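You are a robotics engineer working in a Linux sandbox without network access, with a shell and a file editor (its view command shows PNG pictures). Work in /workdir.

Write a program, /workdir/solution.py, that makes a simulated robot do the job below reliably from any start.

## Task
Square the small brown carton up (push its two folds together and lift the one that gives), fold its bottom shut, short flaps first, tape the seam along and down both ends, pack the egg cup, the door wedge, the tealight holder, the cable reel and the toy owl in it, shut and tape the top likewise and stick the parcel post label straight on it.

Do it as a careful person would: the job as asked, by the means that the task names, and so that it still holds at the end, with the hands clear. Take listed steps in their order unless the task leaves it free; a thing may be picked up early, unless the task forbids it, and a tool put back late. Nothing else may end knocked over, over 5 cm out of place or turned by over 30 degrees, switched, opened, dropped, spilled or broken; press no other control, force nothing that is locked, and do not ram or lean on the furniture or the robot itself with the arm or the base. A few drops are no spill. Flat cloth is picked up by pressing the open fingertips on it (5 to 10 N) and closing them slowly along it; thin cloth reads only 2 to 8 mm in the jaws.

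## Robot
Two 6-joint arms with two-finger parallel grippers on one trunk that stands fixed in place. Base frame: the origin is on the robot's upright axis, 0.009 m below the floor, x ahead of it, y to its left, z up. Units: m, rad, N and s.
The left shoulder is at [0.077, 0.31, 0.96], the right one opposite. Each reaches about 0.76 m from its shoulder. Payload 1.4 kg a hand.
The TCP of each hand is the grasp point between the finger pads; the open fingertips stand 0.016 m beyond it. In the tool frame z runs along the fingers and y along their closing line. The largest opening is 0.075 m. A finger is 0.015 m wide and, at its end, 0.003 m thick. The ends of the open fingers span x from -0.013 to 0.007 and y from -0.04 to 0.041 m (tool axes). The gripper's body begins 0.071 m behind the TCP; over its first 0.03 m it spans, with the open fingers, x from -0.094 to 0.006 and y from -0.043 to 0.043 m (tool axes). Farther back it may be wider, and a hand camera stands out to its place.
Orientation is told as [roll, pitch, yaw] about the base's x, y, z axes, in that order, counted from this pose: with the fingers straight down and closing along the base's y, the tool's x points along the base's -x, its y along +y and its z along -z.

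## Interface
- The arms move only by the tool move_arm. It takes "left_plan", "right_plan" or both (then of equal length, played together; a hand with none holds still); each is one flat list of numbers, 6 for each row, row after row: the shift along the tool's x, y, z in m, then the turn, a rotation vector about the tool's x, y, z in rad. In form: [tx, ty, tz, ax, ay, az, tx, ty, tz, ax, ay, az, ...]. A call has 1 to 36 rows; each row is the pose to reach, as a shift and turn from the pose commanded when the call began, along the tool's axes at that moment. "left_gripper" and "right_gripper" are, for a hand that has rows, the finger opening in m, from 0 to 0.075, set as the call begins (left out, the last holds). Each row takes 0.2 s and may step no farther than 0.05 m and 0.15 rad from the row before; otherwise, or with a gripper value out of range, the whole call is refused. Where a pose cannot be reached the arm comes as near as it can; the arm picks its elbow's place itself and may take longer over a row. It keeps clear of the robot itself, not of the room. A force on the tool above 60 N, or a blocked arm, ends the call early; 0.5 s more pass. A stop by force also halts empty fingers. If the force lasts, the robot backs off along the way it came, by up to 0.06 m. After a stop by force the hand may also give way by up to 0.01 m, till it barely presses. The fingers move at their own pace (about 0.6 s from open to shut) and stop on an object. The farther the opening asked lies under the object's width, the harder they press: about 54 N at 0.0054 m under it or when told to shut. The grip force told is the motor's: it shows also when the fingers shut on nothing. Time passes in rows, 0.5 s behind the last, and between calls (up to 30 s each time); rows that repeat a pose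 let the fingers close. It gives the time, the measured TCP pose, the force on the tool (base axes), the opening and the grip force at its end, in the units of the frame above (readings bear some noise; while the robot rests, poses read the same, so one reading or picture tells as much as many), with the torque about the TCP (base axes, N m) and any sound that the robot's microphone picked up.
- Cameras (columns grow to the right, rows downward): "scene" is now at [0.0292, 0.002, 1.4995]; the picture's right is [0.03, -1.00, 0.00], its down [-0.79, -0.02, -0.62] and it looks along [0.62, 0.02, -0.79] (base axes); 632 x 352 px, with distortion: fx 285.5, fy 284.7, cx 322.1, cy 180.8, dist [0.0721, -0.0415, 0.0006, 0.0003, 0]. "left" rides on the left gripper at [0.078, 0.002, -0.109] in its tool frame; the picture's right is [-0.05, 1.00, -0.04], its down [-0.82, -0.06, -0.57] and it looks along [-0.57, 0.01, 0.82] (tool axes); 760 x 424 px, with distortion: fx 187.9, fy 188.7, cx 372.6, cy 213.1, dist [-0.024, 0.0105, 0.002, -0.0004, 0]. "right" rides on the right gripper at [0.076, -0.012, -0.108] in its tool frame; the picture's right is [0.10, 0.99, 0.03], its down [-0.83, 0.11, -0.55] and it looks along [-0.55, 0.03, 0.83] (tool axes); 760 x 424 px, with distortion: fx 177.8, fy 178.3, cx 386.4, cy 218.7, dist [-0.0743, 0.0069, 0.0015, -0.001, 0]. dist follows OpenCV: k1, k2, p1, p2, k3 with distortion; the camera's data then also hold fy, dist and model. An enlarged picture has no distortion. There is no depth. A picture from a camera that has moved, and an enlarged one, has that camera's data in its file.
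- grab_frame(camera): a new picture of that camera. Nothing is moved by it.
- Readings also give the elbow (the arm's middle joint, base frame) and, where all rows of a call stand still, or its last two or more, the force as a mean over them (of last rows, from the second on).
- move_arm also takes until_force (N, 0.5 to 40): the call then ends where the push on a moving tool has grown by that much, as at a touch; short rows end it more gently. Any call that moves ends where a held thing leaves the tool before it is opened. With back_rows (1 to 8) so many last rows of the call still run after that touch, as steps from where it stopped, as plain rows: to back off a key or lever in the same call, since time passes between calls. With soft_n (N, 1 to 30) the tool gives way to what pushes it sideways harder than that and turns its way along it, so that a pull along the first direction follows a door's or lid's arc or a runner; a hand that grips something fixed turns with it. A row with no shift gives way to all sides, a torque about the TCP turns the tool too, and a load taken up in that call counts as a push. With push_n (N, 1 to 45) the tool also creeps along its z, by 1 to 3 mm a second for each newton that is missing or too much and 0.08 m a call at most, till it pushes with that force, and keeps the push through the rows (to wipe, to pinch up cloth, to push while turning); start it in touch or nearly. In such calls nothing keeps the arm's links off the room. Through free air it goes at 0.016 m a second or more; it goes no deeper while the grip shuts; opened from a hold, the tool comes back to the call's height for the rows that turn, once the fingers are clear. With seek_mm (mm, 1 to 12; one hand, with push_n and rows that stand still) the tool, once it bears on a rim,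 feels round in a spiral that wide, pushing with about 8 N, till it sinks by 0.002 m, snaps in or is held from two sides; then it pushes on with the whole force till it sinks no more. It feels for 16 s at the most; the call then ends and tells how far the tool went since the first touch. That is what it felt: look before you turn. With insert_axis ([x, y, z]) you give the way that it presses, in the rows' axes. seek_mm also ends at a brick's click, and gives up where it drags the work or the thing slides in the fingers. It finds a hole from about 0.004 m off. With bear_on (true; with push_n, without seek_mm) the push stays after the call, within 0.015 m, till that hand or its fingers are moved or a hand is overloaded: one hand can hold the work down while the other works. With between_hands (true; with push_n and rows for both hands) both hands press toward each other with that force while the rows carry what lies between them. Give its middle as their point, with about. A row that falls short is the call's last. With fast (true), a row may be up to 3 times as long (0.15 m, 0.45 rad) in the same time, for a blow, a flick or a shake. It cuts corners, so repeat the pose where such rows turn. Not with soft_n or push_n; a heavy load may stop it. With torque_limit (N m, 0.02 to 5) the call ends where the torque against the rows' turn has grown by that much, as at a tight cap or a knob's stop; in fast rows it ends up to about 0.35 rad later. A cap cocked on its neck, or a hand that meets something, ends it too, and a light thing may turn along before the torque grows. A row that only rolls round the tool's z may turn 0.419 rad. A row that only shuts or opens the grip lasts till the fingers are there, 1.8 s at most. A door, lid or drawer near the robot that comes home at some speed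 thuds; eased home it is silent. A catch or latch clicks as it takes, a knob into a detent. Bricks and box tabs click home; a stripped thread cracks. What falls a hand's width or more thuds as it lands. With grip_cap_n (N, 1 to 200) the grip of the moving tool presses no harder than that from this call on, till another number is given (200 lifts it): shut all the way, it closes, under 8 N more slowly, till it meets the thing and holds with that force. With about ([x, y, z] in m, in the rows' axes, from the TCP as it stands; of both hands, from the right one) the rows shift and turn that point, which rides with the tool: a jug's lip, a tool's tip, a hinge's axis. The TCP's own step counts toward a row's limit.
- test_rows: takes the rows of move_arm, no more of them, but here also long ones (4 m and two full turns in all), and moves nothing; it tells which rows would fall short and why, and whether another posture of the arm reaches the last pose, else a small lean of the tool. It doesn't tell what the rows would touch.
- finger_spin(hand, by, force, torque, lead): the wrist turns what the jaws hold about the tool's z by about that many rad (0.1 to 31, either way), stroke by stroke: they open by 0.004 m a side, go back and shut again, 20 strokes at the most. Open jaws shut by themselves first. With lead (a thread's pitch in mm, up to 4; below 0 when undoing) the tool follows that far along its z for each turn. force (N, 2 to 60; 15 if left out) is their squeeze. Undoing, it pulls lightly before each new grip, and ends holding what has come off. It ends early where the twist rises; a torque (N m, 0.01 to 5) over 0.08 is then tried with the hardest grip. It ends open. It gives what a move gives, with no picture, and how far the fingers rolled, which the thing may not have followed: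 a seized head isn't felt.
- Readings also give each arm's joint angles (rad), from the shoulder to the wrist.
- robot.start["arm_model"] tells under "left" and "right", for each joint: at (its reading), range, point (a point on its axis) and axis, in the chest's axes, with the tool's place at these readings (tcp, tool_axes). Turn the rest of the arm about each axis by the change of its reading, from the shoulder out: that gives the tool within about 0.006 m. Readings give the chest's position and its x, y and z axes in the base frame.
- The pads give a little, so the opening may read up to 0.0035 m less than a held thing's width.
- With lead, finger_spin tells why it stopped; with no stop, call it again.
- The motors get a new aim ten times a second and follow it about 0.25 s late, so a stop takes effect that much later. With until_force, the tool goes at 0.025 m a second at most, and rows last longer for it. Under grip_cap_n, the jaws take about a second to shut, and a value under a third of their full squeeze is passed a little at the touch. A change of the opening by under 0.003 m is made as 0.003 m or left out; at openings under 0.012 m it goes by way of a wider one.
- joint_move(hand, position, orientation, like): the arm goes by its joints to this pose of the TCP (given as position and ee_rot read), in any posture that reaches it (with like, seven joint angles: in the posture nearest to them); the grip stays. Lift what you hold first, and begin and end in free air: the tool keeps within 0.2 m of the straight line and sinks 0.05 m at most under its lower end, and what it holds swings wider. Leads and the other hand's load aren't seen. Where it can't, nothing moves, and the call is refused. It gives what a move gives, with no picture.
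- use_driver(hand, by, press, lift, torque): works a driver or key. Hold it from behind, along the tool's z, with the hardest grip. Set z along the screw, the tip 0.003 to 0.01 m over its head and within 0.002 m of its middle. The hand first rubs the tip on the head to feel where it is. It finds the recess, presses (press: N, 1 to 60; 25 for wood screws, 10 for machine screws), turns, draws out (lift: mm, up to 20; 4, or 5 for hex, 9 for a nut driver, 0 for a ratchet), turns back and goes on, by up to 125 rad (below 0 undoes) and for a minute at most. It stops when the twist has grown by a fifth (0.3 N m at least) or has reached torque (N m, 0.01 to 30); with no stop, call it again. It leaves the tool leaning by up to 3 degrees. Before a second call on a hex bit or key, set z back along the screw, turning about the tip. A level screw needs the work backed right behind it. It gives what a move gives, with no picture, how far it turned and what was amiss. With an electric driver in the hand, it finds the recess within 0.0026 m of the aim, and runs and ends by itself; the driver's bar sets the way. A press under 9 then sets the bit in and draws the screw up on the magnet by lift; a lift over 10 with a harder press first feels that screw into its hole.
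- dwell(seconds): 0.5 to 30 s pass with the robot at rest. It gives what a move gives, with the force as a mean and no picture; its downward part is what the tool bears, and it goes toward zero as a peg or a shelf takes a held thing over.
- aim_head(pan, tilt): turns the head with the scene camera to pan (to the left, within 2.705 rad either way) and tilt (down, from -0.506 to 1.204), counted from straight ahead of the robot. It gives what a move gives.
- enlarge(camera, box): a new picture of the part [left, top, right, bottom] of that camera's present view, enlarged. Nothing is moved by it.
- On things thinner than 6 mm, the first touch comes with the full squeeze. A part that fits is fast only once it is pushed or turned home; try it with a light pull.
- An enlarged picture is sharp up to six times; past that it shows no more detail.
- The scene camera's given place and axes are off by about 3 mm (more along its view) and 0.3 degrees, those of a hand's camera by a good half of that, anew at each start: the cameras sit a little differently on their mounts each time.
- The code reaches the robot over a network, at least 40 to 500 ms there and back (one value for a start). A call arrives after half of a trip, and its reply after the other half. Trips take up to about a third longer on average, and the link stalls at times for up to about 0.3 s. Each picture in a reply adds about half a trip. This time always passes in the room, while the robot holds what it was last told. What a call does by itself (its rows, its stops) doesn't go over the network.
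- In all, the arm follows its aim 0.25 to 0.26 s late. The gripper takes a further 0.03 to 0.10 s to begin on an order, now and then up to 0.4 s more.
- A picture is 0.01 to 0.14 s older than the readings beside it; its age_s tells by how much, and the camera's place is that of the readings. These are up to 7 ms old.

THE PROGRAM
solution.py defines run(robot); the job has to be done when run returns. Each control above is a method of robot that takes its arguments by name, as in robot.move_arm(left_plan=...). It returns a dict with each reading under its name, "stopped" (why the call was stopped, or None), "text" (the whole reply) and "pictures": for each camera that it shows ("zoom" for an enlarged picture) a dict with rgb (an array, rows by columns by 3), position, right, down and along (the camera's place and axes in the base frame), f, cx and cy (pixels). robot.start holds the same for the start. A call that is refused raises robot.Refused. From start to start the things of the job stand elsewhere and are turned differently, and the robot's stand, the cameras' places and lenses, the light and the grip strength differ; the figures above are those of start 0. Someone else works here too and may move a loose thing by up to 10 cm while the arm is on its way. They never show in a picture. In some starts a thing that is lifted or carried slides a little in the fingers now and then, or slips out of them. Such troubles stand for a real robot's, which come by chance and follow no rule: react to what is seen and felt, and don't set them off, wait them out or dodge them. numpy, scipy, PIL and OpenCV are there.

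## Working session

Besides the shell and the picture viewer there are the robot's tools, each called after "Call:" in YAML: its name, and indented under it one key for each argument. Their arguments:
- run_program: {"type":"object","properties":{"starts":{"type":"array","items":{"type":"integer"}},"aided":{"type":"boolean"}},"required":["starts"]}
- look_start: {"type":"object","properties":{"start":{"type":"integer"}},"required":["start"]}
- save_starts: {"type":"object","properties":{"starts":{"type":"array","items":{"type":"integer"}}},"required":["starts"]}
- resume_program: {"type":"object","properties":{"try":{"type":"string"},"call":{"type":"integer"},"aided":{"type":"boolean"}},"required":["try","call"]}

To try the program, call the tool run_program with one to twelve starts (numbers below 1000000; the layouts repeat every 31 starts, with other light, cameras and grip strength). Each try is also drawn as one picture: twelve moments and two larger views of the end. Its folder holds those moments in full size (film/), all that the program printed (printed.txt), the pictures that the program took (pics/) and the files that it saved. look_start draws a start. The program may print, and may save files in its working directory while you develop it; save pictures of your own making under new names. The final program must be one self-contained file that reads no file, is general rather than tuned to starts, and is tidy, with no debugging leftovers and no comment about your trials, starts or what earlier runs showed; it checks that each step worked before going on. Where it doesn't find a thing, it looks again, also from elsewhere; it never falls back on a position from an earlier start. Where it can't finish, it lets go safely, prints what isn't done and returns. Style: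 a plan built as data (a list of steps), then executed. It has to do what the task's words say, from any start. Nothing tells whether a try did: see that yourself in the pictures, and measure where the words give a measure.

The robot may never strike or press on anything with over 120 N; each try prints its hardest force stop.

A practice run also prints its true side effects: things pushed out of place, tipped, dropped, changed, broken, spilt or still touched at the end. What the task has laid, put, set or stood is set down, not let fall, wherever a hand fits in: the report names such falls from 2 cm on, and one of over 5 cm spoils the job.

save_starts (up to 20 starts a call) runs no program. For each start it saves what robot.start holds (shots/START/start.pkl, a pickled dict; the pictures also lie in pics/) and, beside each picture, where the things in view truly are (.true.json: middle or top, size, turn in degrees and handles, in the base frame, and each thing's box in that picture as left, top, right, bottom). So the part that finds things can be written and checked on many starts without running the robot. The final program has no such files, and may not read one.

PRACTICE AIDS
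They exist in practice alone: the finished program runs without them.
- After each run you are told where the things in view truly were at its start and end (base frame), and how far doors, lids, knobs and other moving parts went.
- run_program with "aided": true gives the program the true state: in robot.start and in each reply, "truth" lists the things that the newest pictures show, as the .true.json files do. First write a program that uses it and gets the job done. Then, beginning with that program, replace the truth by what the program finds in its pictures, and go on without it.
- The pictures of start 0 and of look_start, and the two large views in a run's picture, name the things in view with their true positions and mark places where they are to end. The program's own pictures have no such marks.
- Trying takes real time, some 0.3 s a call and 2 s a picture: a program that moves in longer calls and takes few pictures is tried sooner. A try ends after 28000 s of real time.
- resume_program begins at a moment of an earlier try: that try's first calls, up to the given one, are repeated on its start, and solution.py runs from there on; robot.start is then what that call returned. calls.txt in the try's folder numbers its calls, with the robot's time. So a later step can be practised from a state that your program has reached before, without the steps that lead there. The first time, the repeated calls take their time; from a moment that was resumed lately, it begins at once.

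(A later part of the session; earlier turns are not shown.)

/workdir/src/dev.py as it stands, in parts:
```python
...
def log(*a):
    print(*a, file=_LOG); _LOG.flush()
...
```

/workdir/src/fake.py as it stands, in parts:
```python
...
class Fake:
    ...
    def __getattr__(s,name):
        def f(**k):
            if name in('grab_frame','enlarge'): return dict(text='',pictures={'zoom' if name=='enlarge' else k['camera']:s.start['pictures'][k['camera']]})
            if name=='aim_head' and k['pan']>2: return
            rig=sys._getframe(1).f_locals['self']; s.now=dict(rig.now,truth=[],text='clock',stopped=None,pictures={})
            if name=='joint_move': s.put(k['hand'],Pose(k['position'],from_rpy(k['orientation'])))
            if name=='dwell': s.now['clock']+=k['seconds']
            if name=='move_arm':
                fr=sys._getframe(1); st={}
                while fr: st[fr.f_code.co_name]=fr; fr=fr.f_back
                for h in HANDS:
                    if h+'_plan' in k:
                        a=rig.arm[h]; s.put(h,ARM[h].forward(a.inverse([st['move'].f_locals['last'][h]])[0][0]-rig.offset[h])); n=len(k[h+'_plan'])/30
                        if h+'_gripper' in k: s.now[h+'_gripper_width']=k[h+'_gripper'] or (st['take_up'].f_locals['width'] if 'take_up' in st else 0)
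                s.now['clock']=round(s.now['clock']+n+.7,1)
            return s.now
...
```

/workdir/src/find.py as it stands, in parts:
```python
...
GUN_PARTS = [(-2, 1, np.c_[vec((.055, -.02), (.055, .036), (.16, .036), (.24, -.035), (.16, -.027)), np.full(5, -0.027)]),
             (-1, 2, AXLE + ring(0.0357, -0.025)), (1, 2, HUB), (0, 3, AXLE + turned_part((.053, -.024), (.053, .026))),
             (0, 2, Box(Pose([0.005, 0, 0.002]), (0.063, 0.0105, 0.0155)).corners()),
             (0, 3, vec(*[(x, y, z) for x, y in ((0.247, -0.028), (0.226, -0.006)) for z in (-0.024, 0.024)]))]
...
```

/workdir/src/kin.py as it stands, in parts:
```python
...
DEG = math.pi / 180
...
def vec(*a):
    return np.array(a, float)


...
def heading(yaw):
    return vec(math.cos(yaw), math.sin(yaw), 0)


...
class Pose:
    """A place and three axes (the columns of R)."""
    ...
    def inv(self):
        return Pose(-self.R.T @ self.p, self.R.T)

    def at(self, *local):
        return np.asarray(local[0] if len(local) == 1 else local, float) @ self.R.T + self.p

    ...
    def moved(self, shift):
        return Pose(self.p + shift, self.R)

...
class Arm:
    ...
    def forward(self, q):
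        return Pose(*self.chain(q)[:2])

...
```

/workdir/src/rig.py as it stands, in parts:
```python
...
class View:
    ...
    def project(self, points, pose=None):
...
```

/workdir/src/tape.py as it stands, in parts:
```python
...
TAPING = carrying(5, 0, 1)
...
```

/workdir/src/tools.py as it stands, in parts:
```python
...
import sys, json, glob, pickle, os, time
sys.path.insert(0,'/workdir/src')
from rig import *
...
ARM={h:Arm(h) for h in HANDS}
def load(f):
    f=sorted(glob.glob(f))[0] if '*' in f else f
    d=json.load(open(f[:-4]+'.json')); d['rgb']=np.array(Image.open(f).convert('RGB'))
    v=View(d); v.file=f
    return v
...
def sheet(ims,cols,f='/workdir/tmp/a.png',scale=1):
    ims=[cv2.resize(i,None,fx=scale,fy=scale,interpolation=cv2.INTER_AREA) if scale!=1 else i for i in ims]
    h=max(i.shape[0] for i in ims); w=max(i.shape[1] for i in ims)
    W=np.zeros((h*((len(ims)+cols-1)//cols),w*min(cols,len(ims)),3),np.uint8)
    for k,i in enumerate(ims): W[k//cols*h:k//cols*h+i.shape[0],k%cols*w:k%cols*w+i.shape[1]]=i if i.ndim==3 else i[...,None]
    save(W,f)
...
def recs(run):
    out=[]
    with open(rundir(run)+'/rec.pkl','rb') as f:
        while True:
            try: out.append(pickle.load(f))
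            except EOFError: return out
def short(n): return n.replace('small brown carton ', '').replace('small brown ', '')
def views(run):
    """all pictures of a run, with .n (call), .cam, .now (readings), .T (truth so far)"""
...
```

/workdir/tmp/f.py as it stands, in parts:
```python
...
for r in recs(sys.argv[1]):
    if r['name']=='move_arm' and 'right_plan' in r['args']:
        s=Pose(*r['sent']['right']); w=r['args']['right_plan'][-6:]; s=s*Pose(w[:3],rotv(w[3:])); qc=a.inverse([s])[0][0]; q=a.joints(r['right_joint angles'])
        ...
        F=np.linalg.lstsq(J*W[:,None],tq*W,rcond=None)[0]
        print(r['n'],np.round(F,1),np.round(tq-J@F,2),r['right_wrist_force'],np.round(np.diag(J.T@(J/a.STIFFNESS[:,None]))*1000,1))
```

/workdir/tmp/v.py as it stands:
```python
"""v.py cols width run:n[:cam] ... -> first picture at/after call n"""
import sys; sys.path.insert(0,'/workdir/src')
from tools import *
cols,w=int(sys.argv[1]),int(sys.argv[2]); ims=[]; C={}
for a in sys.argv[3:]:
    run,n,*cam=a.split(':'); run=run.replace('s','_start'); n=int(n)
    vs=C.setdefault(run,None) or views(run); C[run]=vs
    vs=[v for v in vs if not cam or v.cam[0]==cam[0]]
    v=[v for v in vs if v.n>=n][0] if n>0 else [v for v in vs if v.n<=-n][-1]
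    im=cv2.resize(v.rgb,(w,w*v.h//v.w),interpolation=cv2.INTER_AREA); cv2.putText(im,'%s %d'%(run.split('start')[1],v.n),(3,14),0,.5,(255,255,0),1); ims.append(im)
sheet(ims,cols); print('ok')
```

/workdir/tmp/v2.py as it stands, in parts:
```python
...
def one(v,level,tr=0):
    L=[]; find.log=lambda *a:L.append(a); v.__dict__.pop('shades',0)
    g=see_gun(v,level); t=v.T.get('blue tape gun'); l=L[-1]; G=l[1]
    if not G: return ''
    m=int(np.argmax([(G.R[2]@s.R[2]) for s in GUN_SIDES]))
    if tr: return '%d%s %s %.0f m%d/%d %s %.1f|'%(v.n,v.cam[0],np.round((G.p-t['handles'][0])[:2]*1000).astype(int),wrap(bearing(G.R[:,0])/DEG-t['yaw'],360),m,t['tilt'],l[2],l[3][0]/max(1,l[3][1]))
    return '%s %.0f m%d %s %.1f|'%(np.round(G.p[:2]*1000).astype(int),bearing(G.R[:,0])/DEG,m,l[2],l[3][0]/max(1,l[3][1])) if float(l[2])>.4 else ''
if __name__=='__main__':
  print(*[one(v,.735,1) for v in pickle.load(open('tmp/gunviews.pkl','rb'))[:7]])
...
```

```bash
cd /workdir && cat > tmp/c.py <<'E'
import glob,re
for f in sorted(glob.glob('runs/06[0-4]_*/log.txt')):
    L=open(f).read().split('\n')
    for i,l in enumerate(L):
        if l.startswith(">> ('holding"):
            o=[];s=''; t=[]
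            for m in L[i+1:i+90]:
                if m.startswith('====='): break
                if 'heard' in m: s=''.join(w[0] for w in re.findall('rip|snap',m)).replace('s','S')
                if m.startswith('>> [') and m.count('[')>=4 and len(o)<6:
                    v=[float(x) for x in re.findall(r'-?[\d.]+(?:e-?\d+)?',m)[:9]]; o.append('%d,%d(%.0f)%s'%(v[1]*1000,v[2]*1000,max(v[7],-v[8]),s)); s=''
                if m.startswith('tape ['): t.append(''.join('#' if float(x)>.12 else '.' for x in re.findall(r'-?[\d.]+',m)))
            print(f[5:-8].replace('_start','s'),*o[1:-1],o[-1][-1:] if o else '',*t)
E
python3 tmp/c.py; sed -n '/^def taped_share/,/^def /p' src/find.py
```

```text
060s12 5,21(-1)r -1,12(8)Srrr S ###### ...
062s3 5,-48(4)r 6,23(-0)r -2,10(6)rrrr S ..#### ###
062s3 3,-50(4)r 6,21(1)r -2,10(6)rrr S ...###
062s3 
062s6 2,-49(5)r 5,21(3)r -1,9(6)rrr S ###### ###
062s6 1,-49(5)r 5,23(1)r -4,8(6)rrr S ..#### ###
063s1 2,-45(4)r 5,23(3) -3,7(6)Srrr S ###### .##
063s1 1,-48(5)r 9,28(4)r -4,8(6)rrr S ###### ###
063s1 4,-49(4)r 8,26(2)r -4,8(7)rrr S ###### ###
063s1 2,-47(4)r 8,27(2)r -5,8(8)rrr S ###### ###
063s8 2,-48(4) 7,23(2)r -2,9(6)S ) ...... ###...
063s8 1,-48(4) 6,22(1)r -61,-38(11)r S .....# ###### ###
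063s8 1,-47(5) 6,24(3)r 0,13(8)rrrr S ###### ##.
064s0 1,-49(6)r 7,19(2)rr 2,9(4) -2,9(7)rrr S ###### ###
064s0 -8,-45(6)r 5,18(1)r S
064s0 -13,-45(6)r r
064s10 5,-48(7)r 5,20(4)r -5,6(8) -2,6(7)S ) ...... .##...
064s10 4,-49(8)r 3,20(2)r -4,6(7)r -4,6(7)rrr S ###### ###
064s10 3,-50(7)r 5,20(-0)r -4,6(8) -4,7(8)rS ) ##.### ###
064s10 3,-52(6)r 8,24(5)rr -6,7(12) -6,7(6)S ) .....# .##### ###
064s10 3,-54(6)r 6,22(2)rr -5,5(6) -7,6(7)rrr S ###### ###
064s11 2,-52(7)r 6,19(3)r -3,8(9) -3,7(8)rrr S ###### ###
064s11 2,-52(7)r 10,27(5)rr -3,8(8) -3,7(7)r S ###### ###
064s11 4,-54(6)rSr 10,26(2)Sr -2,9(7) -1,9(8)rrr S ###### ###
064s11 3,-54(7)rSr 11,28(0)Sr -3,8(7)r -3,7(8)rrr S ###### ###
064s14 1,-51(7)r 5,24(3)rr 0,12(9) 0,12(10)rrr S ###### ###
064s14 2,-50(7)r 8,27(2)r 1,12(9)r 0,13(8)rrr S ###### ###
064s14 1,-53(8)rSr 9,27(5)Sr 0,12(12)r 0,12(8)rrr S ###### ###
064s14 2,-53(6)rSr 8,25(3)Sr 1,11(8)r -1,12(10)rrr S ###### ###
064s16 8,-45(7)r 6,18(-1)r -1,12(8)r -1,13(9)rrr S ###### ###
064s16 6,-48(7)r 6,20(2)r 2,13(8)r -4,13(10)rrr S ###### ###
064s2 7,-47(8)r 6,23(4)r -2,11(8) 0,11(8)S ) ...... .#....
064s2 6,-50(8) 7,22(2) 0,11(8) -1,11(8)S ) ...... ..#...
064s5 5,-49(8)r 6,21(1)r -8,5(7)r -5,4(7)rrr S ###### ###
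064s5 4,-50(6)r 5,21(3)r -4,5(7)r -7,5(8)rrr S ###### ###
064s5 5,-50(7)r 4,20(1)rr -7,4(7) -7,5(6)rrr S ###### ###
064s7 2,-50(10)r 5,18(3)r -1,10(8)r -1,10(9)rrr S ###### ###
def taped_share(view, level, points, across):
    """At how many of these points on the carton there is tape, which is of a deeper colour than the card beside it."""
    saturation = cv2.GaussianBlur(shades(view, level)[..., 1], (0, 0), 1.5)
    on, beside = (trace(view, saturation, points[:, None] + vec(*offsets)[:, None] * across)
                  for offsets in ((-0.006, 0.006), (-0.06, 0.06)))
    log('tape', np.round(on.min(1) - beside.min(1), 2))  # DEV
    return (on.min(1) - beside.min(1) > 0.1).mean()
```

```bash
cd /workdir && for r in 064_start10 062_start3 062_start6 064_start11; do echo $r $(grep '=====' runs/$r/log.txt | grep -A1 'seam' | sed -E 's/===== (\w+ \w+ \w+).*call ([0-9]+).*/\1:\2/' | tr -d '\n'); done
```

```text
064_start10 tape the bottom:196tape the bottom:229turn the carton:260tape the bottom:290turn the carton:323--tape the top:605turn the carton:636tape the top:673stick the label:706
062_start3 tape the bottom:287tape the bottom:311tape the bottom:335turn the carton:368tape the bottom:398tape the bottom:432tape the bottom:452
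062_start6 tape the bottom:329turn the carton:359tape the bottom:387tape the bottom:411turn the carton:441--tape the top:751tape the top:773
064_start11 tape the bottom:191turn the carton:224tape the bottom:254turn the carton:287--tape the top:639turn the carton:672tape the top:701stick the label:734
```

```bash
cd /workdir && python3 tmp/v.py 4 440 064s10:-323:s 064s10:-636:s 064s10:-706:s 064s11:-287:s 064s10:-323:r 064s10:-636:r 062s3:-368:s 062s6:-441:s
```

```text
ok
```

View /workdir/tmp/a.png

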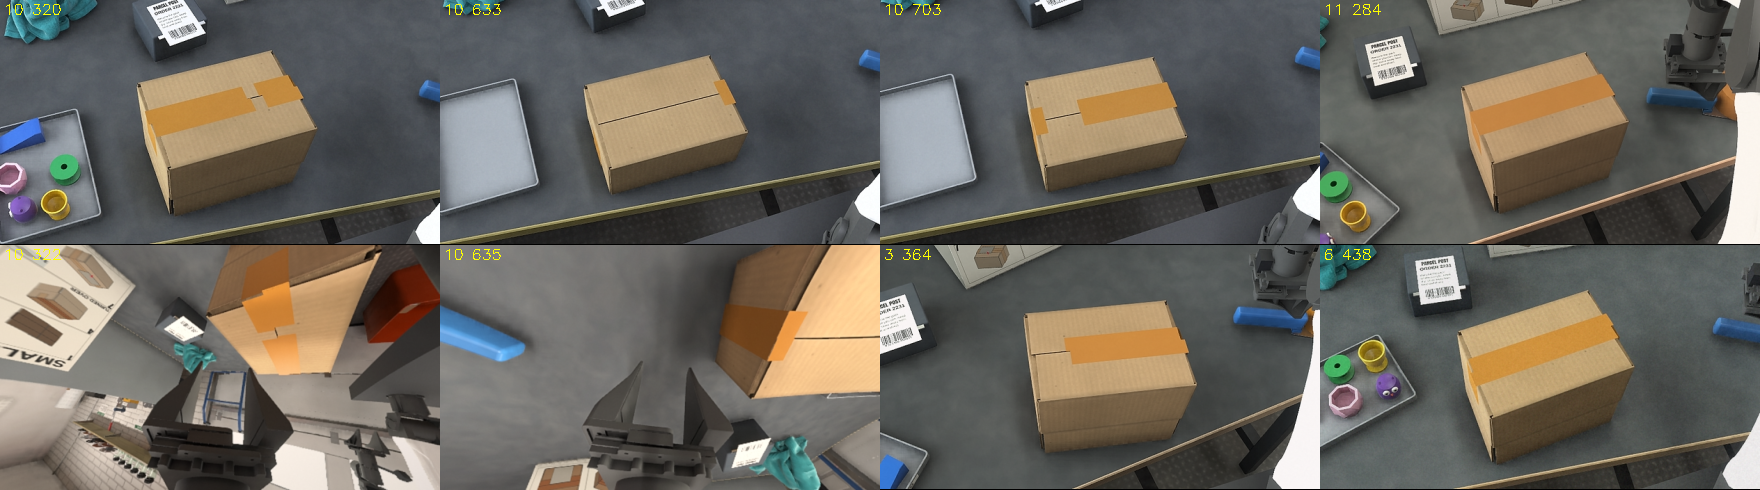

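```bash
cd /workdir && cat > tmp/c.py <<'E'
import sys; sys.path.insert(0,'/workdir/src')
from tools import *
import re
for run in ['063_start1','063_start8']+['064_start%d'%s for s in (2,10,11,14,5)]:
    rs=recs(run); L=open('runs/%s/log.txt'%run).read().split('\n'); n=0; starts=[]
    for l in L:
        if l.startswith('#'): n=int(l.split()[0][1:])
        if l.startswith(">> ('holding"): starts.append(n)
    for n0 in starts:
        o=[]
        for r in rs[n0:n0+(5 if '064' in run else 4)]:
            g=[t for t in r.get('truth',[]) if 'gun' in t['name']]
            s=''.join(w[0] for w in re.findall(r'\brip|snap',r['text'])).replace('s','S')
            f=np.array(r['right_wrist_force']); 
            o.append('%s F%.0f,%.0f,%.0f %-4s'%(g[0]['tilt'] if g else '??',*f,s))
        print(run[4:].replace('start','s'),*o,sep=' |')
E
python3 tmp/c.py
```

```text
s1 |88 F0,-4,-4 r    |89 F-0,-4,-2 r    |88 F-1,1,-5      |87 F-0,-2,0 Srrr
s1 |89 F-0,-4,-4 r    |89 F0,-4,-4 r    |90 F1,-1,-3 r    |87 F-1,-2,0 rrr 
s1 |89 F-1,-5,-4 r    |89 F-0,-3,-2 r    |89 F1,0,-4 r    |87 F-1,-1,1 rrr 
s1 |89 F1,-5,-4 r    |89 F1,-4,-3 r    |90 F2,-0,-3 r    |87 F-0,-1,0 rrr 
s8 |88 F-1,-5,-4      |88 F0,-4,-2      |88 F-0,-0,-6 r    |86 F0,-2,2 S   
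s8 |88 F-1,-5,-5 r    |89 F-0,-3,-3      |89 F0,0,-6 r    |77 F-2,-10,-2 r   
s8 |89 F0,-6,-4 r    |89 F-0,-3,-2      |90 F0,-0,-4 r    |88 F0,0,2 rrrr
s2 |87 F-1,-6,-5 r    |88 F-1,-6,-2 r    |87 F0,-0,-6 r    |85 F-0,-1,2      |85 F0,-1,2 S   
s2 |87 F-1,-5,-4 r    |87 F-1,-4,-3      |86 F0,0,-5      |85 F1,-0,2      |85 F-1,-1,3 S   
s10 |91 F0,-5,-3 r    |92 F-1,-6,-2 r    |91 F-0,-0,-4 r    |88 F-0,-0,2      |89 F-1,-2,1 S   
s10 |92 F-0,-6,-3 r    |92 F-1,-6,-3 r    |91 F-0,0,-6 r    |89 F0,-1,2 r    |89 F-0,-1,2 rrr 
s10 |90 F1,-6,-4 r    |91 F-1,-5,-4 r    |90 F-1,-1,-5 r    |87 F-1,-0,2      |88 F-1,-2,2 rS  
s10 |90 F0,-7,-3 r    |90 F-0,-6,-2 r    |90 F0,-1,-5 rr   |87 F1,-1,2      |87 F-1,-2,1 S   
s10 |92 F-0,-5,-5 r    |92 F0,-6,-2 r    |93 F-0,-1,-5 rr   |90 F-1,-0,1      |90 F-1,-2,2 rrr 
s11 |88 F-1,-7,-3 r    |88 F-2,-5,-2 r    |88 F0,-1,-5 r    |86 F-1,-0,1      |87 F-0,-2,0 rrr 
s11 |88 F1,-6,-5 r    |89 F0,-6,-3 r    |89 F1,0,-4 rr   |86 F0,-0,0      |86 F-0,-1,1 r   
s11 |87 F-0,-5,-4 r    |88 F-1,-6,-2 rSr  |88 F-0,-0,-4 Sr   |85 F1,-1,3      |86 F-0,-2,3 rrr 
s11 |88 F0,-7,-4 r    |88 F-1,-6,-2 rSr  |89 F1,-0,-3 Sr   |86 F1,-0,1 r    |87 F1,-2,2 rrr 
s14 |91 F1,-5,-3 r    |92 F-0,-5,-4 r    |92 F0,-1,-4 rr   |90 F1,-1,4      |90 F0,-0,5 rrr 
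s14 |90 F1,-5,-4 r    |91 F-2,-5,-3 r    |91 F1,-1,-4 r    |90 F-0,-1,3 r    |90 F-0,-1,2 rrr 
s14 |91 F-1,-6,-5 r    |92 F-1,-5,-3 rSr  |92 F1,-1,-3 Sr   |90 F1,-1,4 r    |90 F-1,-2,2 rrr 
s14 |91 F1,-5,-4 r    |92 F-1,-6,-4 rSr  |92 F1,-0,-4 Sr   |91 F1,-0,2 r    |90 F-0,-1,3 rrr 
s5 |94 F-1,-6,-2 r    |95 F0,-5,-2 r    |95 F-0,-0,-5 r    |92 F-0,-1,1 r    |93 F-0,-1,2 rrr 
s5 |91 F1,-7,-4 r    |92 F1,-6,-3 r    |91 F0,0,-5 r    |89 F1,-2,2 r    |89 F-1,-1,0 rrr 
s5 |92 F-0,-6,-4 r    |93 F-1,-6,-2 r    |92 F-0,0,-5 rr   |90 F-1,-1,2      |89 F-1,-2,0 rrr 
```

```bash
cd /workdir && cat > tmp/lat.py <<'E'
import sys; sys.path.insert(0,'/workdir/src')
from tools import *
import re
def lateral(r):
    T={short(t['name']):t for t in r.get('truth',[])}
    if 'blue tape gun' not in T or 'carton' not in T: return np.nan
    g,c=T['blue tape gun'],T['carton']; n=heading((c['yaw']+90)*DEG); mid=vec(*c['centre'])+0.0765*n; n*=np.sign(n[0])
    h=vec(*g['handles'][0]); return 1000*((h-mid)@n+2.5*(g['centre']-h)@n)
if __name__=='__main__':
  for run in sys.argv[1:]:
    run=run.replace('s','_start')
    rs=recs(run); L=open('runs/%s/log.txt'%run).read().split('\n'); n=0; starts=[]
    for l in L:
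        if l.startswith('#'): n=int(l.split()[0][1:])
        if l.startswith(">> ('holding"): starts.append(n)
    for n0 in starts:
        o=[]
        for r in rs[n0-1:n0+30]:
            if 'right_plan' not in r['args'] and o:
                if r['name']=='move_arm': break
                continue
            s=''.join(w[0] for w in re.findall(r'\brip|snap',r['text'])).replace('s','S')
            o.append('%3.0f %-4s'%(lateral(r),s))
        print(run[4:].replace('start','s'),n0,*o,sep='|')
E
python3 tmp/lat.py 063s1 063s8 064s2 064s10 064s11 064s14 064s5 064s0 064s16 064s7
```

```text
s1|216|  9     | -4 r   | -4 r   | -3     | -9 Srrr| -1 S   
s1|280| 12     | -5 r   | -4 r   |  3 r   | -8 rrr | -2 S   
s1|609|161     |151 r   |153 r   |155 r   |144 rrr |151 S   
s1|679|-143     |-153 r   |-153 r   |-150 r   |-162 rrr |-156 S   
s8|225|  5     |-13     |-10     | -7 r   |-17 S   | -9     
s8|257| 10     | -6 r   | -4     | -2 r   |-56 r   |  5 rS  
s8|317|  6     | -7 r   | -4     | -0 r   | -7 rrrr| -1 S   
s2|226|  4     |-11 r   | -9 r   |-10 r   |-19     |-14 S   |-10     
s2|260|  3     |-13 r   |-12     |-12     |-21     |-22 S   |-13     
s10|210| -2     | -1 r   |  0 r   | -5 r   |-13     |-13 S   | -5     
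s10|243| -2     | -1 r   | -1 r   | -3 r   |-10 r   | -8 rrr | -2 S   
s10|306|  4     | -4 r   | -1 r   | -4 r   |-12     |-12 rS  | -7     
s10|619|155     |148 r   |150 r   |152 rr  |138     |137 S   |146     
s10|689|-161     |-156 r   |-154 r   |-152 rr  |-163     |-166 rrr |-155 S   
s11|206|  1     | -9 r   | -5 r   | -9 r   |-16     |-13 rrr | -8 S   
s11|270|  1     | -6 r   | -4 r   | -2 rr  |-14     |-12 r   | -8 S   
s11|654|160     |147 r   |149 rSr |149 Sr  |140     |141 rrr |143 S   
s11|717|-151     |-159 r   |-157 rSr |-155 Sr  |-168 r   |-165 rrr |-161 S   
s14|230|  1     | -5 r   | -1 r   |  0 rr  | -5     | -7 rrr | -5 S   
s14|294|  2     | -4 r   | -3 r   |  3 r   | -6 r   | -6 rrr | -4 S   
s14|632|153     |148 r   |151 rSr |157 Sr  |146 r   |149 rrr |149 S   
s14|695|-151     |-155 r   |-151 rSr |-149 Sr  |-156 r   |-159 rrr |-155 S   
s5|250|  9     |  7 r   | 11 r   |  8 r   | -4 r   | -2 rrr |  4 S   
s5|314|  0     | -1 r   |  1 r   | -1 r   | -9 r   |-11 rrr | -2 S   
s5|666|152     |155 r   |157 r   |153 rr  |144     |143 rrr |154 S   
s0|227|  1     |  5 r   |  5 r   | 14 rr  |  6     | -2 rrr |  4 S   
s0|370| 14     | -1 r   |  4 r   | 10 r   |-58 S   |-69     
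s0|410|  4     |  5 r   |  5 r   | 14 r   |nan S   
s16|362|  2     | -1 r   |  5 r   | -1 r   | -9 r   | -6 rrr | -1 S   
s16|426| -1     | -4 r   |  4 r   | -1 r   | -3 r   | -9 rrr | -6 S   
s7|352|  0     | -3 r   | -1 r   | -4 r   |-11 r   | -9 rrr | -5 S   
```

```bash
cd /workdir && cat src/see.py
```

```text
from rig import *  # LOCAL

# ---------------------------------------------------------------- the carton and how it is seen

LEFT_END, RIGHT_END, NEAR, FAR = range(4)


class Carton:
    """The carton about its middle: x along it, z through its open ends. Flaps: [lower, upper][-x, +x, -y, +y]."""
    LENGTH, WIDTH, HEIGHT, FLAP, BOARD = 0.22, 0.15, 0.101, 0.0757, 0.0035

    def __init__(self, pose, corner=2 * DEG, flaps=None):
        self.pose, self.corner = pose, corner
        self.flaps = np.zeros((2, 4)) if flaps is None else np.array(flaps, float)

    def wall(self, side):
        """A wall's middle, with y pointing inward."""
        along = vec(self.LENGTH / 2, 0, 0)
        across = self.WIDTH / 2 * vec(-math.cos(self.corner), math.sin(self.corner), 0)
        middle, span = ((-along, -across), (along, across), (-across, along), (across, -along))[side]
        R = rot(UP, bearing(span))
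        return self.pose * Pose(middle - self.BOARD / 2 * R[:, 1], R)

    def panels(self):
        """Each wall, followed by its lower flap and its upper flap."""
        boxes = []
        for side in range(4):
            wall = self.wall(side)
            span, rim = (self.WIDTH / 2, self.HEIGHT / 2 - self.BOARD) if side < 2 else (self.LENGTH / 2, self.HEIGHT / 2)
            boxes.append(Box(wall, (span, self.BOARD / 2, rim)))
            for end, angle in zip((-1, 1), self.flaps[:, side]):
                flap = wall * Pose(end * rim * UP, rot(AHEAD, -end * angle)) * Pose(end * self.FLAP / 2 * UP)
                boxes.append(Box(flap, (span - 0.003, self.BOARD / 2, self.FLAP / 2)))
        return boxes

    def at(self, pose):
        return Carton(pose, self.corner, self.flaps)

    def folded(self, angles):
        """The same with some upper flaps at other angles, given in degrees for each side."""
        carton = self.at(self.pose)
        for side, angle in angles.items():
            carton.flaps[1, side] = angle * DEG
        return carton

    def resting(self, level):
        lowest = min(box.pose.p[2] - np.abs(box.pose.R[2]) @ box.half for box in self.panels())
        return self.at(self.pose.moved((level - lowest) * UP))

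    def renamed(self):
        """The same standing carton, told with z up and x to the robot's right."""
        R, corner, flaps = self.pose.R, self.corner, self.flaps
        if R[2, 2] < -0.5:
            R, corner, flaps = R * [1, -1, -1], math.pi - corner, flaps[::-1, [0, 1, 3, 2]]
        if R[1, 0] > 0:
            R, flaps = R * [-1, -1, 1], flaps[:, [1, 0, 3, 2]]
        return Carton(Pose(self.pose.p, R), corner, flaps)

    def on_wall(self, side, force, height=0.0, along=0.0):
        """A point on a wall's outside, and a push on it."""
        wall = self.wall(side)
        return wall.at(along, -self.BOARD / 2, height), force * wall.R[:, 1]

    def on_flap(self, side, force, radius=0.058, along=0.0):
        """A point on an upper flap's outside, and a push on it."""
        flap = self.panels()[3 * side + 2].pose
        return flap.at(along, -self.BOARD / 2, radius - self.FLAP / 2), force * flap.R[:, 1]

    def lid(self):
        """The middle of the shut upper end."""
        return Pose(self.pose.p + (self.HEIGHT + self.BOARD) / 2 * UP, rot(UP, bearing(self.pose.R[:, 0])))


def ray_depths(eye, rays, boxes):
    """How far along each ray it meets the first of these boxes."""
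    nearest = np.full(len(rays), np.inf)
    for box in boxes:
        start, d = box.pose.local(eye), rays @ box.pose.R + 1e-12
        a, b = (-box.half - start) / d, (box.half - start) / d
        enter, leave = np.minimum(a, b).max(1), np.maximum(a, b).min(1)
        nearest = np.where((enter < leave) & (enter > 0), np.minimum(nearest, enter), nearest)
    return nearest


def hidden(view, points):
    """Which points the robot's arms hide in this picture."""
    middles, radii = view.arms
    d, m = points - view.pose.p, middles - view.pose.p
    along = unit(d) @ m.T
    return ((norm(m) ** 2 - along ** 2 < (radii + 0.004) ** 2) & (along > 0) & (along < norm(d)[:, None])
            & (norm(m) > radii + 0.04)).any(1)


def sample(image, pixels):
    pixels = np.asarray(pixels, np.float32)
    flat = pixels.reshape(len(pixels), -1, 2)
    values = cv2.remap(image, flat[..., 0], flat[..., 1], cv2.INTER_LINEAR, borderMode=cv2.BORDER_REPLICATE)
    return values.reshape(pixels.shape[:-1] + image.shape[2:])


def table_colour(view, level):
    points = np.array([(x, y, level) for x in np.arange(0.36, 0.9, 0.015) for y in np.arange(-0.8, 0.4, 0.015)])
    points = points[view.shows(points) & ~hidden(view, points)]
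    colours = sample(view.rgb, view.project(points)) + 1.0 if len(points) > 50 else view.rgb[::8, ::8].reshape(-1, 3) + 1.0
    paleness = colours.min(1) / colours.max(1)
    colours = colours[paleness >= min(0.75, np.percentile(paleness, 90))]
    tint = colours[:, 0] / colours[:, 2]
    return np.median(colours[np.abs(tint - np.sort(tint)[len(tint) // 3]) < 0.08], 0)


def warmth(view, level):
    """A picture that is bright on cardboard and about zero on the table and all that is grey."""
    if not hasattr(view, 'warm'):
        grey = table_colour(view, level)
        rgb = cv2.GaussianBlur(view.rgb.astype(np.float32), (0, 0), 0.7)
        view.warm = rgb[..., 0] - np.float32(grey[0] / grey[2]) * rgb[..., 2]
    return view.warm


def outline(view, boxes, spacing=0.008):
    """Points of the boxes' silhouette: each one's box, its place on that box and the outward way in the picture."""
    owners, places, tangents, outward = [], [], [], []
    for k, box in enumerate(boxes):
        eye = box.pose.local(view.pose.p)
        for axis, si, sj in itertools.product((0, 2), (-1, 1), (-1, 1)):
            i, j = (axis + 1) % 3, (axis + 2) % 3
            if (si * eye[i] > box.half[i]) != (sj * eye[j] > box.half[j]):
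                n = max(2, int(2 * box.half[axis] / spacing))
                edge = np.zeros((n, 3))
                edge[:, axis], edge[:, i], edge[:, j] = (np.arange(n) * 2 + 1) / n - 1, si, sj
                owners += [k] * n
                places.append(edge * box.half)
                tangents += [box.pose.R[:, axis]] * n
                outward += [si * box.pose.R[:, i] + sj * box.pose.R[:, j]] * n
    owners, places = np.array(owners), np.vstack(places)
    points = on_boxes(boxes, owners, places)
    pixels = view.project(points)
    normals = unit(view.project(points + 1e-4 * np.array(tangents)) - pixels) @ [[0, 1], [-1, 0]]
    normals *= np.sign(((view.project(points + 1e-4 * np.array(outward)) - pixels) * normals).sum(1))[:, None]
    keep = view.shows(points) & ~hidden(view, points)
    for gap in (0.3, 2, 5):
        keep &= np.isinf(ray_depths(view.pose.p, view.rays(pixels + gap * normals), boxes))
    return owners[keep], places[keep], normals[keep]


def on_boxes(boxes, owners, places):
    R, p = np.array([b.pose.R for b in boxes]), np.array([b.pose.p for b in boxes])
    return np.einsum('nij,nj->ni', R[owners], places) + p[owners]


def match_outline(view, image, boxes, reach):
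    """Seeks, within this many pixels of the silhouette, where the picture falls off to the background."""
    owners, places, normals = outline(view, boxes)
    if not len(owners):
        return owners, places, normals, normals, 0
    pixels = view.project(on_boxes(boxes, owners, places))
    half = int(np.clip(reach / 4, 2, 6))
    steps = np.arange(-int(reach) - half - 1, int(reach) + half + 2)
    profiles = sample(image, pixels[:, None] + steps[:, None] * normals[:, None])
    level = max(np.percentile(profiles[:, :half], 60), 8.0)
    profiles = np.clip(profiles / level, -0.15, 1.4)
    kernel = np.r_[np.ones(half), 0, -np.ones(half)].astype(np.float32) / half
    fall = cv2.filter2D(profiles, -1, kernel[None])[:, half:-half]
    steps = steps[half:-half]
    best = (fall * (1 - 0.4 * (steps / reach) ** 2))[:, 1:-1].argmax(1) + 1
    a, b, c = (fall[np.arange(len(fall)), best + k] for k in (-1, 0, 1))
    shift = steps[best] + np.clip((c - a) / (2 * (b - np.minimum(a, c)) + 1e-6), -0.5, 0.5)
    good = (b > 0.3) & (b >= a) & (b >= c)
    return owners[good], places[good], normals[good], (pixels + shift[:, None] * normals)[good], len(good)


def misfit(view, boxes, match):
    owners, places, normals, pixels, _ = match
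    return ((view.project(on_boxes(boxes, owners, places)) - pixels) * normals).sum(1)


def fit_outline(views, level, model, spreads, reaches):
    """Varies model(x), which gives boxes and may set the views' poses, till it fits the pictures' cardboard.

    Gives x and the share of the silhouette that fits. Reaches are in rad."""
    x = np.zeros(len(spreads))
    for reach in reaches:
        boxes = model(x * spreads)
        matches = [match_outline(v, warmth(v, level), boxes, max(3.0, reach * v.K[0, 0])) for v in views]

        def residuals(x):
            boxes = model(x * spreads)
            return np.concatenate([misfit(v, boxes, m) / v.K[0, 0] for v, m in zip(views, matches)]) / (reach / 6)

        for _ in range(3):
            r = residuals(x)
            J = np.column_stack([(residuals(x + 1e-3 * e) - r) / 1e-3 for e in np.eye(len(x))])
            dx = np.zeros(len(x))
            for _ in range(4):
                w = 0.25 / (1 + (r + J @ dx) ** 2)
                dx = -np.linalg.solve(J.T @ (w[:, None] * J) + np.eye(len(x)), J.T @ (w * r) + x)
            x = x + dx
    return x * spreads, (np.abs(residuals(x)) < 2).sum() / max(1, sum(m[-1] for m in matches))
```

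```bash
cd /workdir && sed -n '1,75p' src/find.py; sed -n '/^def turned_part/,/^GUN_BALLS/p' src/find.py
```

```text
from see import *  # LOCAL

# ---------------------------------------------------------------- finding things in pictures

# A colour: its hue, how far from that it may be (degrees), and its least saturation.
CARD, TAPE, YELLOW, DEEP_YELLOW = (38, 27, 0.16), (36, 20, 0.5), (48, 17, 0.52), (48, 17, 0.65)
GREEN, BLUE, PURPLE, PINK, ANY_COLOUR = (132, 25, 0.25), (215, 24, 0.3), (278, 28, 0.2), (337, 27, 0.12), (0, 181, 0.2)


def shades(view, level):
    """Hue, saturation and brightness, with the table taken for grey."""
    if not hasattr(view, 'shades'):
        rgb, grey = cv2.GaussianBlur(view.rgb.astype(np.float32), (0, 0), 0.7), table_colour(view, level)
        view.shades = cv2.cvtColor(np.minimum(rgb / grey, 255 / grey.max()).astype(np.float32), cv2.COLOR_RGB2HSV)
    return view.shades


def coloured(view, level, colour):
    hue, saturation, brightness = np.moveaxis(shades(view, level), -1, 0)
    return (np.abs(wrap(hue - colour[0], 360)) < colour[1]) & (saturation > colour[2]) & (saturation * brightness > 0.18)


def white(view, level):
    _, saturation, brightness = np.moveaxis(shades(view, level), -1, 0)
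    return (saturation < 0.15) & (brightness > min(1.6, 0.35 + 0.65 * np.percentile(brightness, 99.5)))


def opened(mask, size, operation=cv2.MORPH_OPEN):
    disc = cv2.getStructuringElement(cv2.MORPH_ELLIPSE, (int(size) | 1,) * 2)
    return cv2.morphologyEx(mask.astype(np.uint8), operation, disc)


def bridged(mask, size):
    return opened(mask, size, cv2.MORPH_CLOSE)


def millimetre(view, level):
    """About how many pixels a millimetre on the table takes up."""
    return view.K[0, 0] / (view.pose.p[2] - level) / 1200


class Patch:
    """A connected part of a mask: the pixels of its hull, and its place and area if it lies at this height."""

    def __init__(self, view, contour, height):
        self.pixels = cv2.convexHull(contour)[:, 0].astype(float)
        self.points = view.on_level(self.pixels, height)
        middle, self.size, angle = cv2.minAreaRect(self.points[:, :2].astype(np.float32))
        self.pose = Pose([*middle, height], rot(UP, (angle + 90 * (self.size[1] > self.size[0])) * DEG))
        self.area = cv2.contourArea(view.on_level(contour[:, 0], height)[:, :2].astype(np.float32))


def patches(view, mask, height, least, most=1.0):
    contours = cv2.findContours(mask.astype(np.uint8), cv2.RETR_EXTERNAL, cv2.CHAIN_APPROX_SIMPLE)[0]
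    found = [Patch(view, c, height) for c in contours if cv2.contourArea(c) > 25 and (view.rays(c[:, 0])[:, 2] < -0.1).all()]
    return [patch for patch in found if least < patch.area < most]


def fit_hulls(view, seen, model, spreads):
    """Varies model(x), which gives points for each patch, till their hulls match; gives x and the misfit in m."""
    ways = np.array([heading(a)[:2] for a in np.arange(32) * math.pi / 16])
    reaches = [(patch.pixels @ ways.T).max(0) for patch in seen]
    x = np.zeros(len(spreads))
    for _ in range(2):
        parts = model(x * spreads)
        outermost = np.vstack([part[(view.project(part) @ ways.T).argmax(0)] for part in parts])
        visible = view.shows(outermost) & ~hidden(view, outermost)
        scale = np.mean(view.pose.local(outermost)[:, 2]) / view.K[0, 0]

        def misses(x):
            gaps = np.concatenate([(view.project(part) @ ways.T).max(0) - r for part, r in zip(model(x * spreads), reaches)])
            return scale * np.where(visible, gaps, np.minimum(gaps, 0))

        x = least_squares(lambda x: np.r_[misses(x) / 0.0015, x], x, loss='soft_l1').x
    return x * spreads, np.abs(misses(x)).mean() + 0.01 * (visible.mean() < 0.4)
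def turned_part(*rings):
    return np.vstack([ring(*r) for r in rings])


# Each thing's colour and the points of its hull, from the middle of its foot.
ITEMS = {'egg cup': (YELLOW, turned_part((.02, 0), (.023, .042))),
         'door wedge': (BLUE, vec(*[(x, y, z) for x, z in ((-.04, 0), (-.04, .032), (.04, 0), (.04, .003)) for y in (-.017, .017)])),
         'tealight holder': (PINK, turned_part((.024, 0), (.0275, .012), (.0225, .031))),
         'cable reel': (GREEN, turned_part((.026, 0), (.026, .026))),
         'toy owl': (PURPLE, turned_part((.014, .003), (.02, .014), (.02, .024), (.016, .034), (.008, .041)))}


def see_item(view, level, name, floor):
    """A box round the thing; floor(eye, point) gives the height that it would stand at, or None where it cannot be."""
    colour, hull = ITEMS[name]
    half, fits = np.ptp(hull, axis=0) / 2, []
    long = int(half[0] > 1.5 * half[1])
    masks = [bridged(opened(coloured(view, level, colour + vec(0, 0, more)), 3), 12 * millimetre(view, level)) for more in (0, 0.12)]
    for patch in (patch for mask in masks for patch in patches(view, mask, level + half[2], 0.0004, 0.008)):
        foot = floor(view.pose.p, patch.pose.p)
        for turn in () if foot is None else (0, math.pi)[:1 + long]:
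            def pose(x):
                return level_pose(*patch.pose.p[:2] + x[:2], foot, long * (bearing(patch.pose.R[:, 0]) + turn + x[2]))

            x, misfit = fit_hulls(view, [patch], lambda x: [pose(x).at(hull * (1 + x[3]))], vec(.03, .03, 1, .03))
            fits.append((misfit + 0.02 * abs(x[3]), Box(pose(x) * Pose(half * UP), half * (1 + x[3]))))
    misfit, box = min(fits, key=lambda fit: fit[0], default=(1, None))
    log('item', name, box and box.pose.p, '%.4f' % misfit)  # DEV
    return box if misfit < 0.009 else None


# The gun's axes: the origin in its handle, x toward its roller and z along its roll's axle.
AXLE = vec(0.127, 0.0265, 0)
HUB = AXLE + ring(0.0357, 0.028)
GUN_BALLS = np.array([[x, 0, 0, .021] for x in (-.045, -.015, .015, .05)] +
```

```bash
cd /workdir && cat > tmp/hov.py <<'E'
"""collect the pictures at the taping hover -> tmp/hov.pkl"""
import sys; sys.path.insert(0,'/workdir/src')
from tools import *
import re
out=[]
for d in sorted(glob.glob('runs/06[2-9]_*')):
    run=d[5:]; L=open(d+'/log.txt').read().split('\n'); n=0; at=[]
    for l in L:
        if l.startswith('#'): n=int(l.split()[0][1:])
        if l.startswith('grasp '): at.append((n,l))
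    if not at: continue
    vs=views(run); ck=pickle.load(open(sorted(glob.glob(d+'/ck_*'),key=lambda f:int(f.split('ck_')[1][:-4]))[-1],'rb'))
    for n,l in at:
        h=[v for v in vs if v.cam=='right' and v.n<=n][-1]; s=[v for v in vs if v.cam=='scene' and v.n<=n][-1]
        sh=ck['rig']['arm']['right']['shift']; hand=ARM['right'].forward(h.q+ck['rig']['offset']['right']).moved(sh)
        le=ck['rig']['lens']['right']; h.pose=hand*Pose(le['p'],le['R'])*h.mount
        out.append(dict(name=run[4:].replace('start','s')+':%d'%n,hand=hand,h=h,s=s,level=ck['level'],old=l))
pickle.dump(out,open('tmp/hov.pkl','wb')); print(len(out),[o['name'] for o in out])
E
python3 tmp/hov.py; cat > tmp/c.py <<'E'
import sys; sys.path.insert(0,'/workdir/src')
from tools import *
import find; find.log=print
from tape import *
H={o['name']:o for o in pickle.load(open('tmp/hov.pkl','rb'))}; ims=[]
for k in ('s14:229','s10:618','s0:226'):
    o=H[k]; v=o['s']; gun=o['hand']*TAPING.inv(); S=3
    im=cv2.resize(v.rgb,None,fx=S,fy=S,interpolation=cv2.INTER_CUBIC)
    for _,c,p in GUN_PARTS:
        cv2.polylines(im,[cv2.convexHull((S*v.project(gun.at(p))+1).astype(np.int32))],True,(255,255,255) if c==1 else (0,255,255) if c==2 else (255,0,0),1)
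    ims.append(im[:700,-620:])
sheet(ims,3)
E
python3 tmp/c.py
```

```text
47 ['s3:301', 's3:325', 's3:349', 's3:413', 's3:445', 's6:342', 's6:402', 's6:424', 's6:764', 's1:215', 's1:279', 's1:608', 's1:678', 's8:224', 's8:256', 's8:316', 's0:226', 's0:293', 's0:369', 's0:409', 's10:209', 's10:242', 's10:305', 's10:618', 's10:688', 's11:205', 's11:269', 's11:653', 's11:716', 's14:229', 's14:293', 's14:631', 's14:694', 's16:361', 's16:425', 's2:225', 's2:259', 's5:249', 's5:313', 's5:665', 's5:730', 's7:221', 's7:258', 's7:295', 's7:351', 's7:470', 's8:211']
```

View /workdir/tmp/a.png

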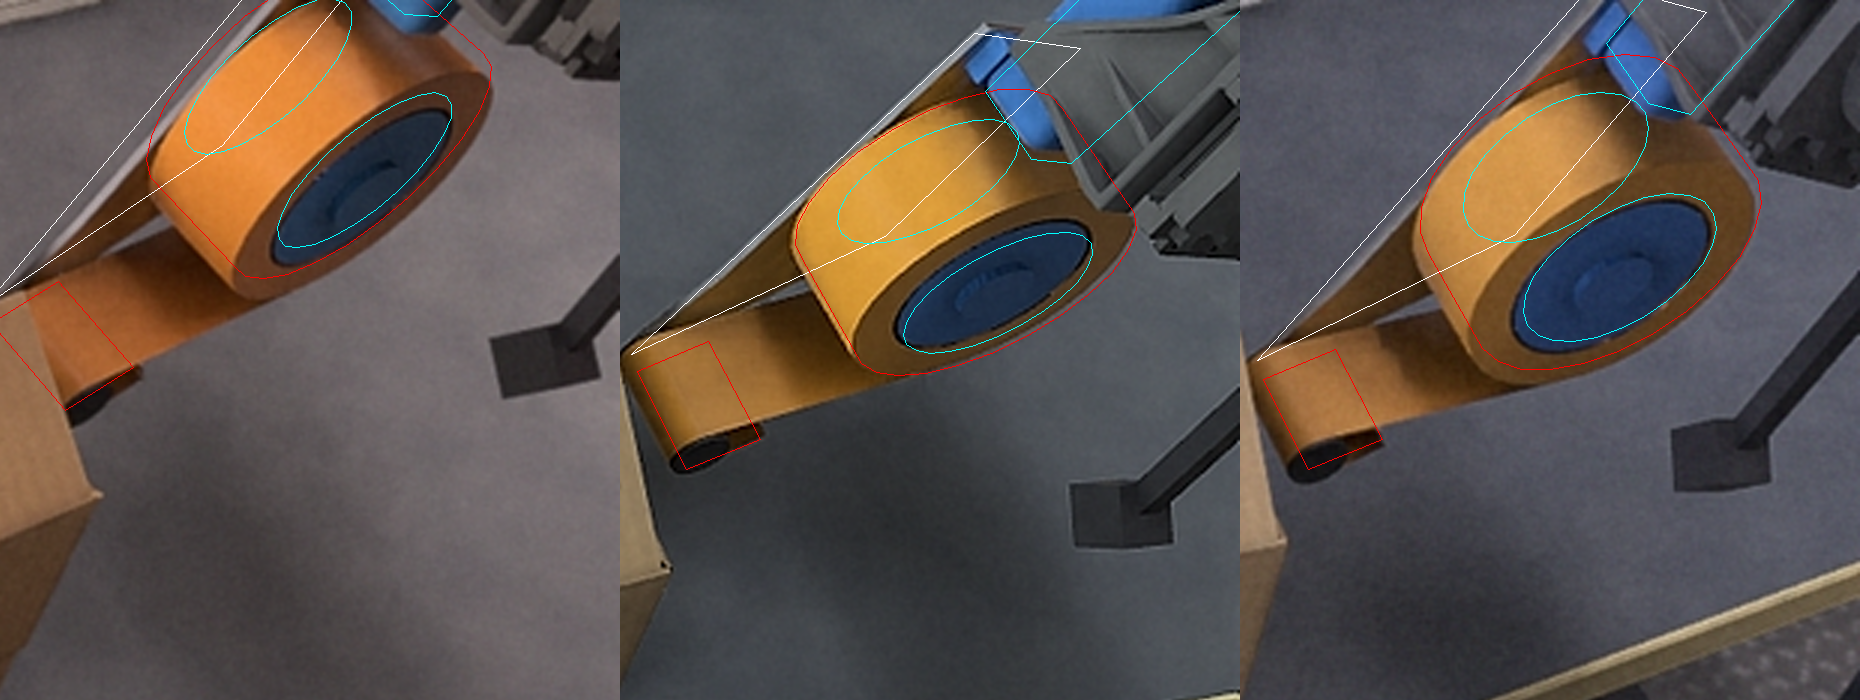

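```bash
cd /workdir; sed -n '/^def trace/,/^def /p' src/find.py; cat src/touch.py
```

```text
def trace(view, image, points):
    """A picture's values at these points, and zero where it doesn't show them."""
    return sample(image, view.project(points)) * view.shows(points)


def see_table(view, level):
from find import *  # LOCAL

# ---------------------------------------------------------------- choosing how to hold the hands

TIP = vec(0, 0, 0.011)
TIP_RADIUS = 0.006
UNREACHED = 1000.0


def all_turns(spacing=14 * DEG):
    """Tool axes, evenly spread, with the fingers anywhere from straight down to level."""
    turns = []
    for tilt in np.arange(0.5, 7) * spacing:
        for yaw in np.linspace(-math.pi, math.pi, round(2 * math.pi * math.sin(tilt) / spacing), endpoint=False):
            z = leaning(heading(yaw), tilt)
            turns += [axes(z, rot(z, roll) @ -heading(yaw)) for roll in np.arange(16) * math.pi / 8]
    return np.array(turns)


TURNS = all_turns()


def shortfall(value, wanted):
    return np.maximum(1 - value / wanted, 0) ** 2


def strain(rig, hand, p, R, opening=0.0, boxes=(), ignore=()):
    """The postures for these poses, and how awkward each is: near the arm's limits, these boxes or anything else.

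    The fingertips may touch the boxes. The rig's whim makes a repeated attempt choose differently."""
    q, slack = rig.arm[hand].solve(p, R)
    cost, kept = np.full(len(q), UNREACHED), slack > 0.02
    if kept.any():
        cost[kept] = 1.5 * shortfall(slack[kept], 0.3) + 2 * shortfall(rig.room(hand, q[kept], opening, ignore), 0.02)
    if kept.any() and boxes:
        middles, radii = rig.balls(hand, q[kept], opening)
        gaps = np.min([box.distance(middles) for box in boxes], 0) - radii
        cost[kept] += shortfall(gaps[:, np.r_[2:9, 11:18]].min(1), 0.008) + 2 * shortfall(gaps[:, 18:].min(1), 0.02)
    return q, cost + rig.whim * rig.random.random(len(q))


def rate(rig, hand, options, poses, opening=0.0, scenes=None, ignore=()):
    """The options' own costs, with how ill poses(*option) suit the arm added to them."""
    costs = []
    for k, column in enumerate(zip(*(poses(*option) for option in options))):
        p, R = np.array([pose.p for pose in column]), np.array([pose.R for pose in column])
        costs.append(strain(rig, hand, p, R, opening, scenes[k] if scenes else (), ignore)[1])
    rig.costs = np.array(costs)  # DEV
    return np.max(costs, 0) + 0.3 * np.mean(costs, 0) + list(options.values())


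def choose(rig, hand, options, *rating):
    """The best rated of the options, and its cost."""
    total = rate(rig, hand, options, *rating)
    log_choice(hand, list(options)[total.argmin()], total.min(), rig.costs[:, total.argmin()])  # DEV
    return list(options)[total.argmin()], total.min()


class Touch:
    """The shut fingers push on a point: with their tips, or with a flank just behind the tips if it is on an edge."""
    FLANKS = unit([[-.72, .1, -.69], [-.72, -.1, -.69], [0, .2, -1], [0, -.2, -1]])

    def __init__(self, point, force, on_edge=False):
        self.point, self.force, self.on_edge = point, force, on_edge

    def choices(self, rig, hand, boxes, ignore, keep=400):
        """The best poses for it, with their postures, balls and costs."""
        p = self.point - TIP_RADIUS * unit(self.force) - TURNS @ TIP
        q, cost = strain(rig, hand, p, TURNS, 0.0, boxes, ignore)
        push = unit(self.force) @ TURNS
        cost += 5 * (push @ self.FLANKS.T).max(1) ** 2 + 0.3 * (1 + TURNS[:, 2, 2]) if self.on_edge else 0.3 * (1 - push[:, 2])
        best = np.argsort(cost)[:keep]
        if cost[best[0]] >= UNREACHED:
            raise Failed('the %s arm cannot reach there' % hand)
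        middles, radii = rig.balls(hand, q[best], 0.0)
        return dict(p=p[best], R=TURNS[best], q=q[best], cost=cost[best], middles=middles, radii=radii)


def cheapest(rig, choices, others):
    """The cheapest smooth way through the stages' choices that stays off the other arm's balls."""
    total, steps = 0, []
    for k, choice in enumerate(choices):
        if k:
            sums = total + 2 * (((choice['q'][:, None] - choices[k - 1]['q']) * [1, .5, .5, 1, 1, .6]) ** 2).sum(-1)
            steps.append(sums.argmin(1))
            total = sums.min(1)
        total = total + choice['cost']
        if others:
            total = total + 3 * shortfall(rig.apart((choice['middles'], choice['radii']), others[k]), 0.055)
    picks = [int(total.argmin())]
    for step in steps[::-1]:
        picks.insert(0, step[picks[0]])
    return total.min(), picks


def steer(rig, touches, scenes, ignore=()):
    """An aim for each touch of one hand or both; scenes holds the boxes that are about at each."""
    ignore = ('carton', *ignore) + (('arm',) if len(touches) == 2 else ())
    choices = {h: [t.choices(rig, h, boxes, ignore) for t, boxes in zip(touches[h], scenes)] for h in touches}
    results = []
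    for order in itertools.permutations(touches):
        picks, costs, others = {}, {}, None
        for h in order * len(order):
            costs[h], picks[h] = cheapest(rig, choices[h], others)
            others = [(c['middles'][i], c['radii']) for c, i in zip(choices[h], picks[h])]
        results.append((sum(costs.values()), picks))
    picks = min(results, key=lambda r: r[0])[1]
    log('steer %.1f' % min(r[0] for r in results), *[h[0] + ' ' + ','.join('%.0f' % (10 * c['cost'][i]) for c, i in zip(choices[h], picks[h])) for h in touches])  # DEV
    return {h: [Aim(Pose(c['p'][i], c['R'][i]), t.force) for t, c, i in zip(touches[h], choices[h], picks[h])]
            for h in touches}


def eased(aim, gap=0.0):
    """An aim without its force, drawn back by this gap."""
    return aim.moved(-gap * unit(aim.force))


def fingertips(point, z, x):
    """The pose with the ends of the fingers at this point."""
    return Pose(point, axes(z, x)).back(0.016)


def viewing_postures(rig, hand, points, side=UP, boxes=()):
    """Postures, best first, in which the hand's camera sees these points from near by and from about this side."""
    arm, view, middle = rig.arm[hand], rig.camera[hand], points.mean(0)
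    postures = rig.random.uniform([-1.3, -.5, .8, -1.3, -1.3, -1.8], [1.3, 1.1, 2.6, 1.3, 1.3, 1.8], (60000, 6))
    p, R = arm.chain(postures)[:2]
    away = p + R @ view.mount.p - middle
    postures = postures[(norm(away) < 0.5) & (unit(away) @ side > 0.55 + 0.4 * bool(boxes)) & ((unit(away) * R[..., 2]).sum(1) < -0.4)][:1500]
    rated = []
    for q in postures[rig.room(hand, postures) > 0.05] if len(postures) else ():
        view.pose, view.arms = arm.forward(q) * view.mount, rig.balls(hand, q)
        seen = view.shows(points, 15) & ~hidden(view, points) & (ray_depths(view.pose.p, points - view.pose.p, boxes) > 0.97)
        rated.append((seen.mean() - norm(view.pose.p - middle), q))
    if len(rated) < 6:
        raise Failed('the %s hand finds no place to look from' % hand)
    log('viewing', hand, len(rated), '%.2f' % max(r[0] for r in rated))  # DEV
    return np.array([q for _, q in sorted(rated, key=lambda r: -r[0])])
```

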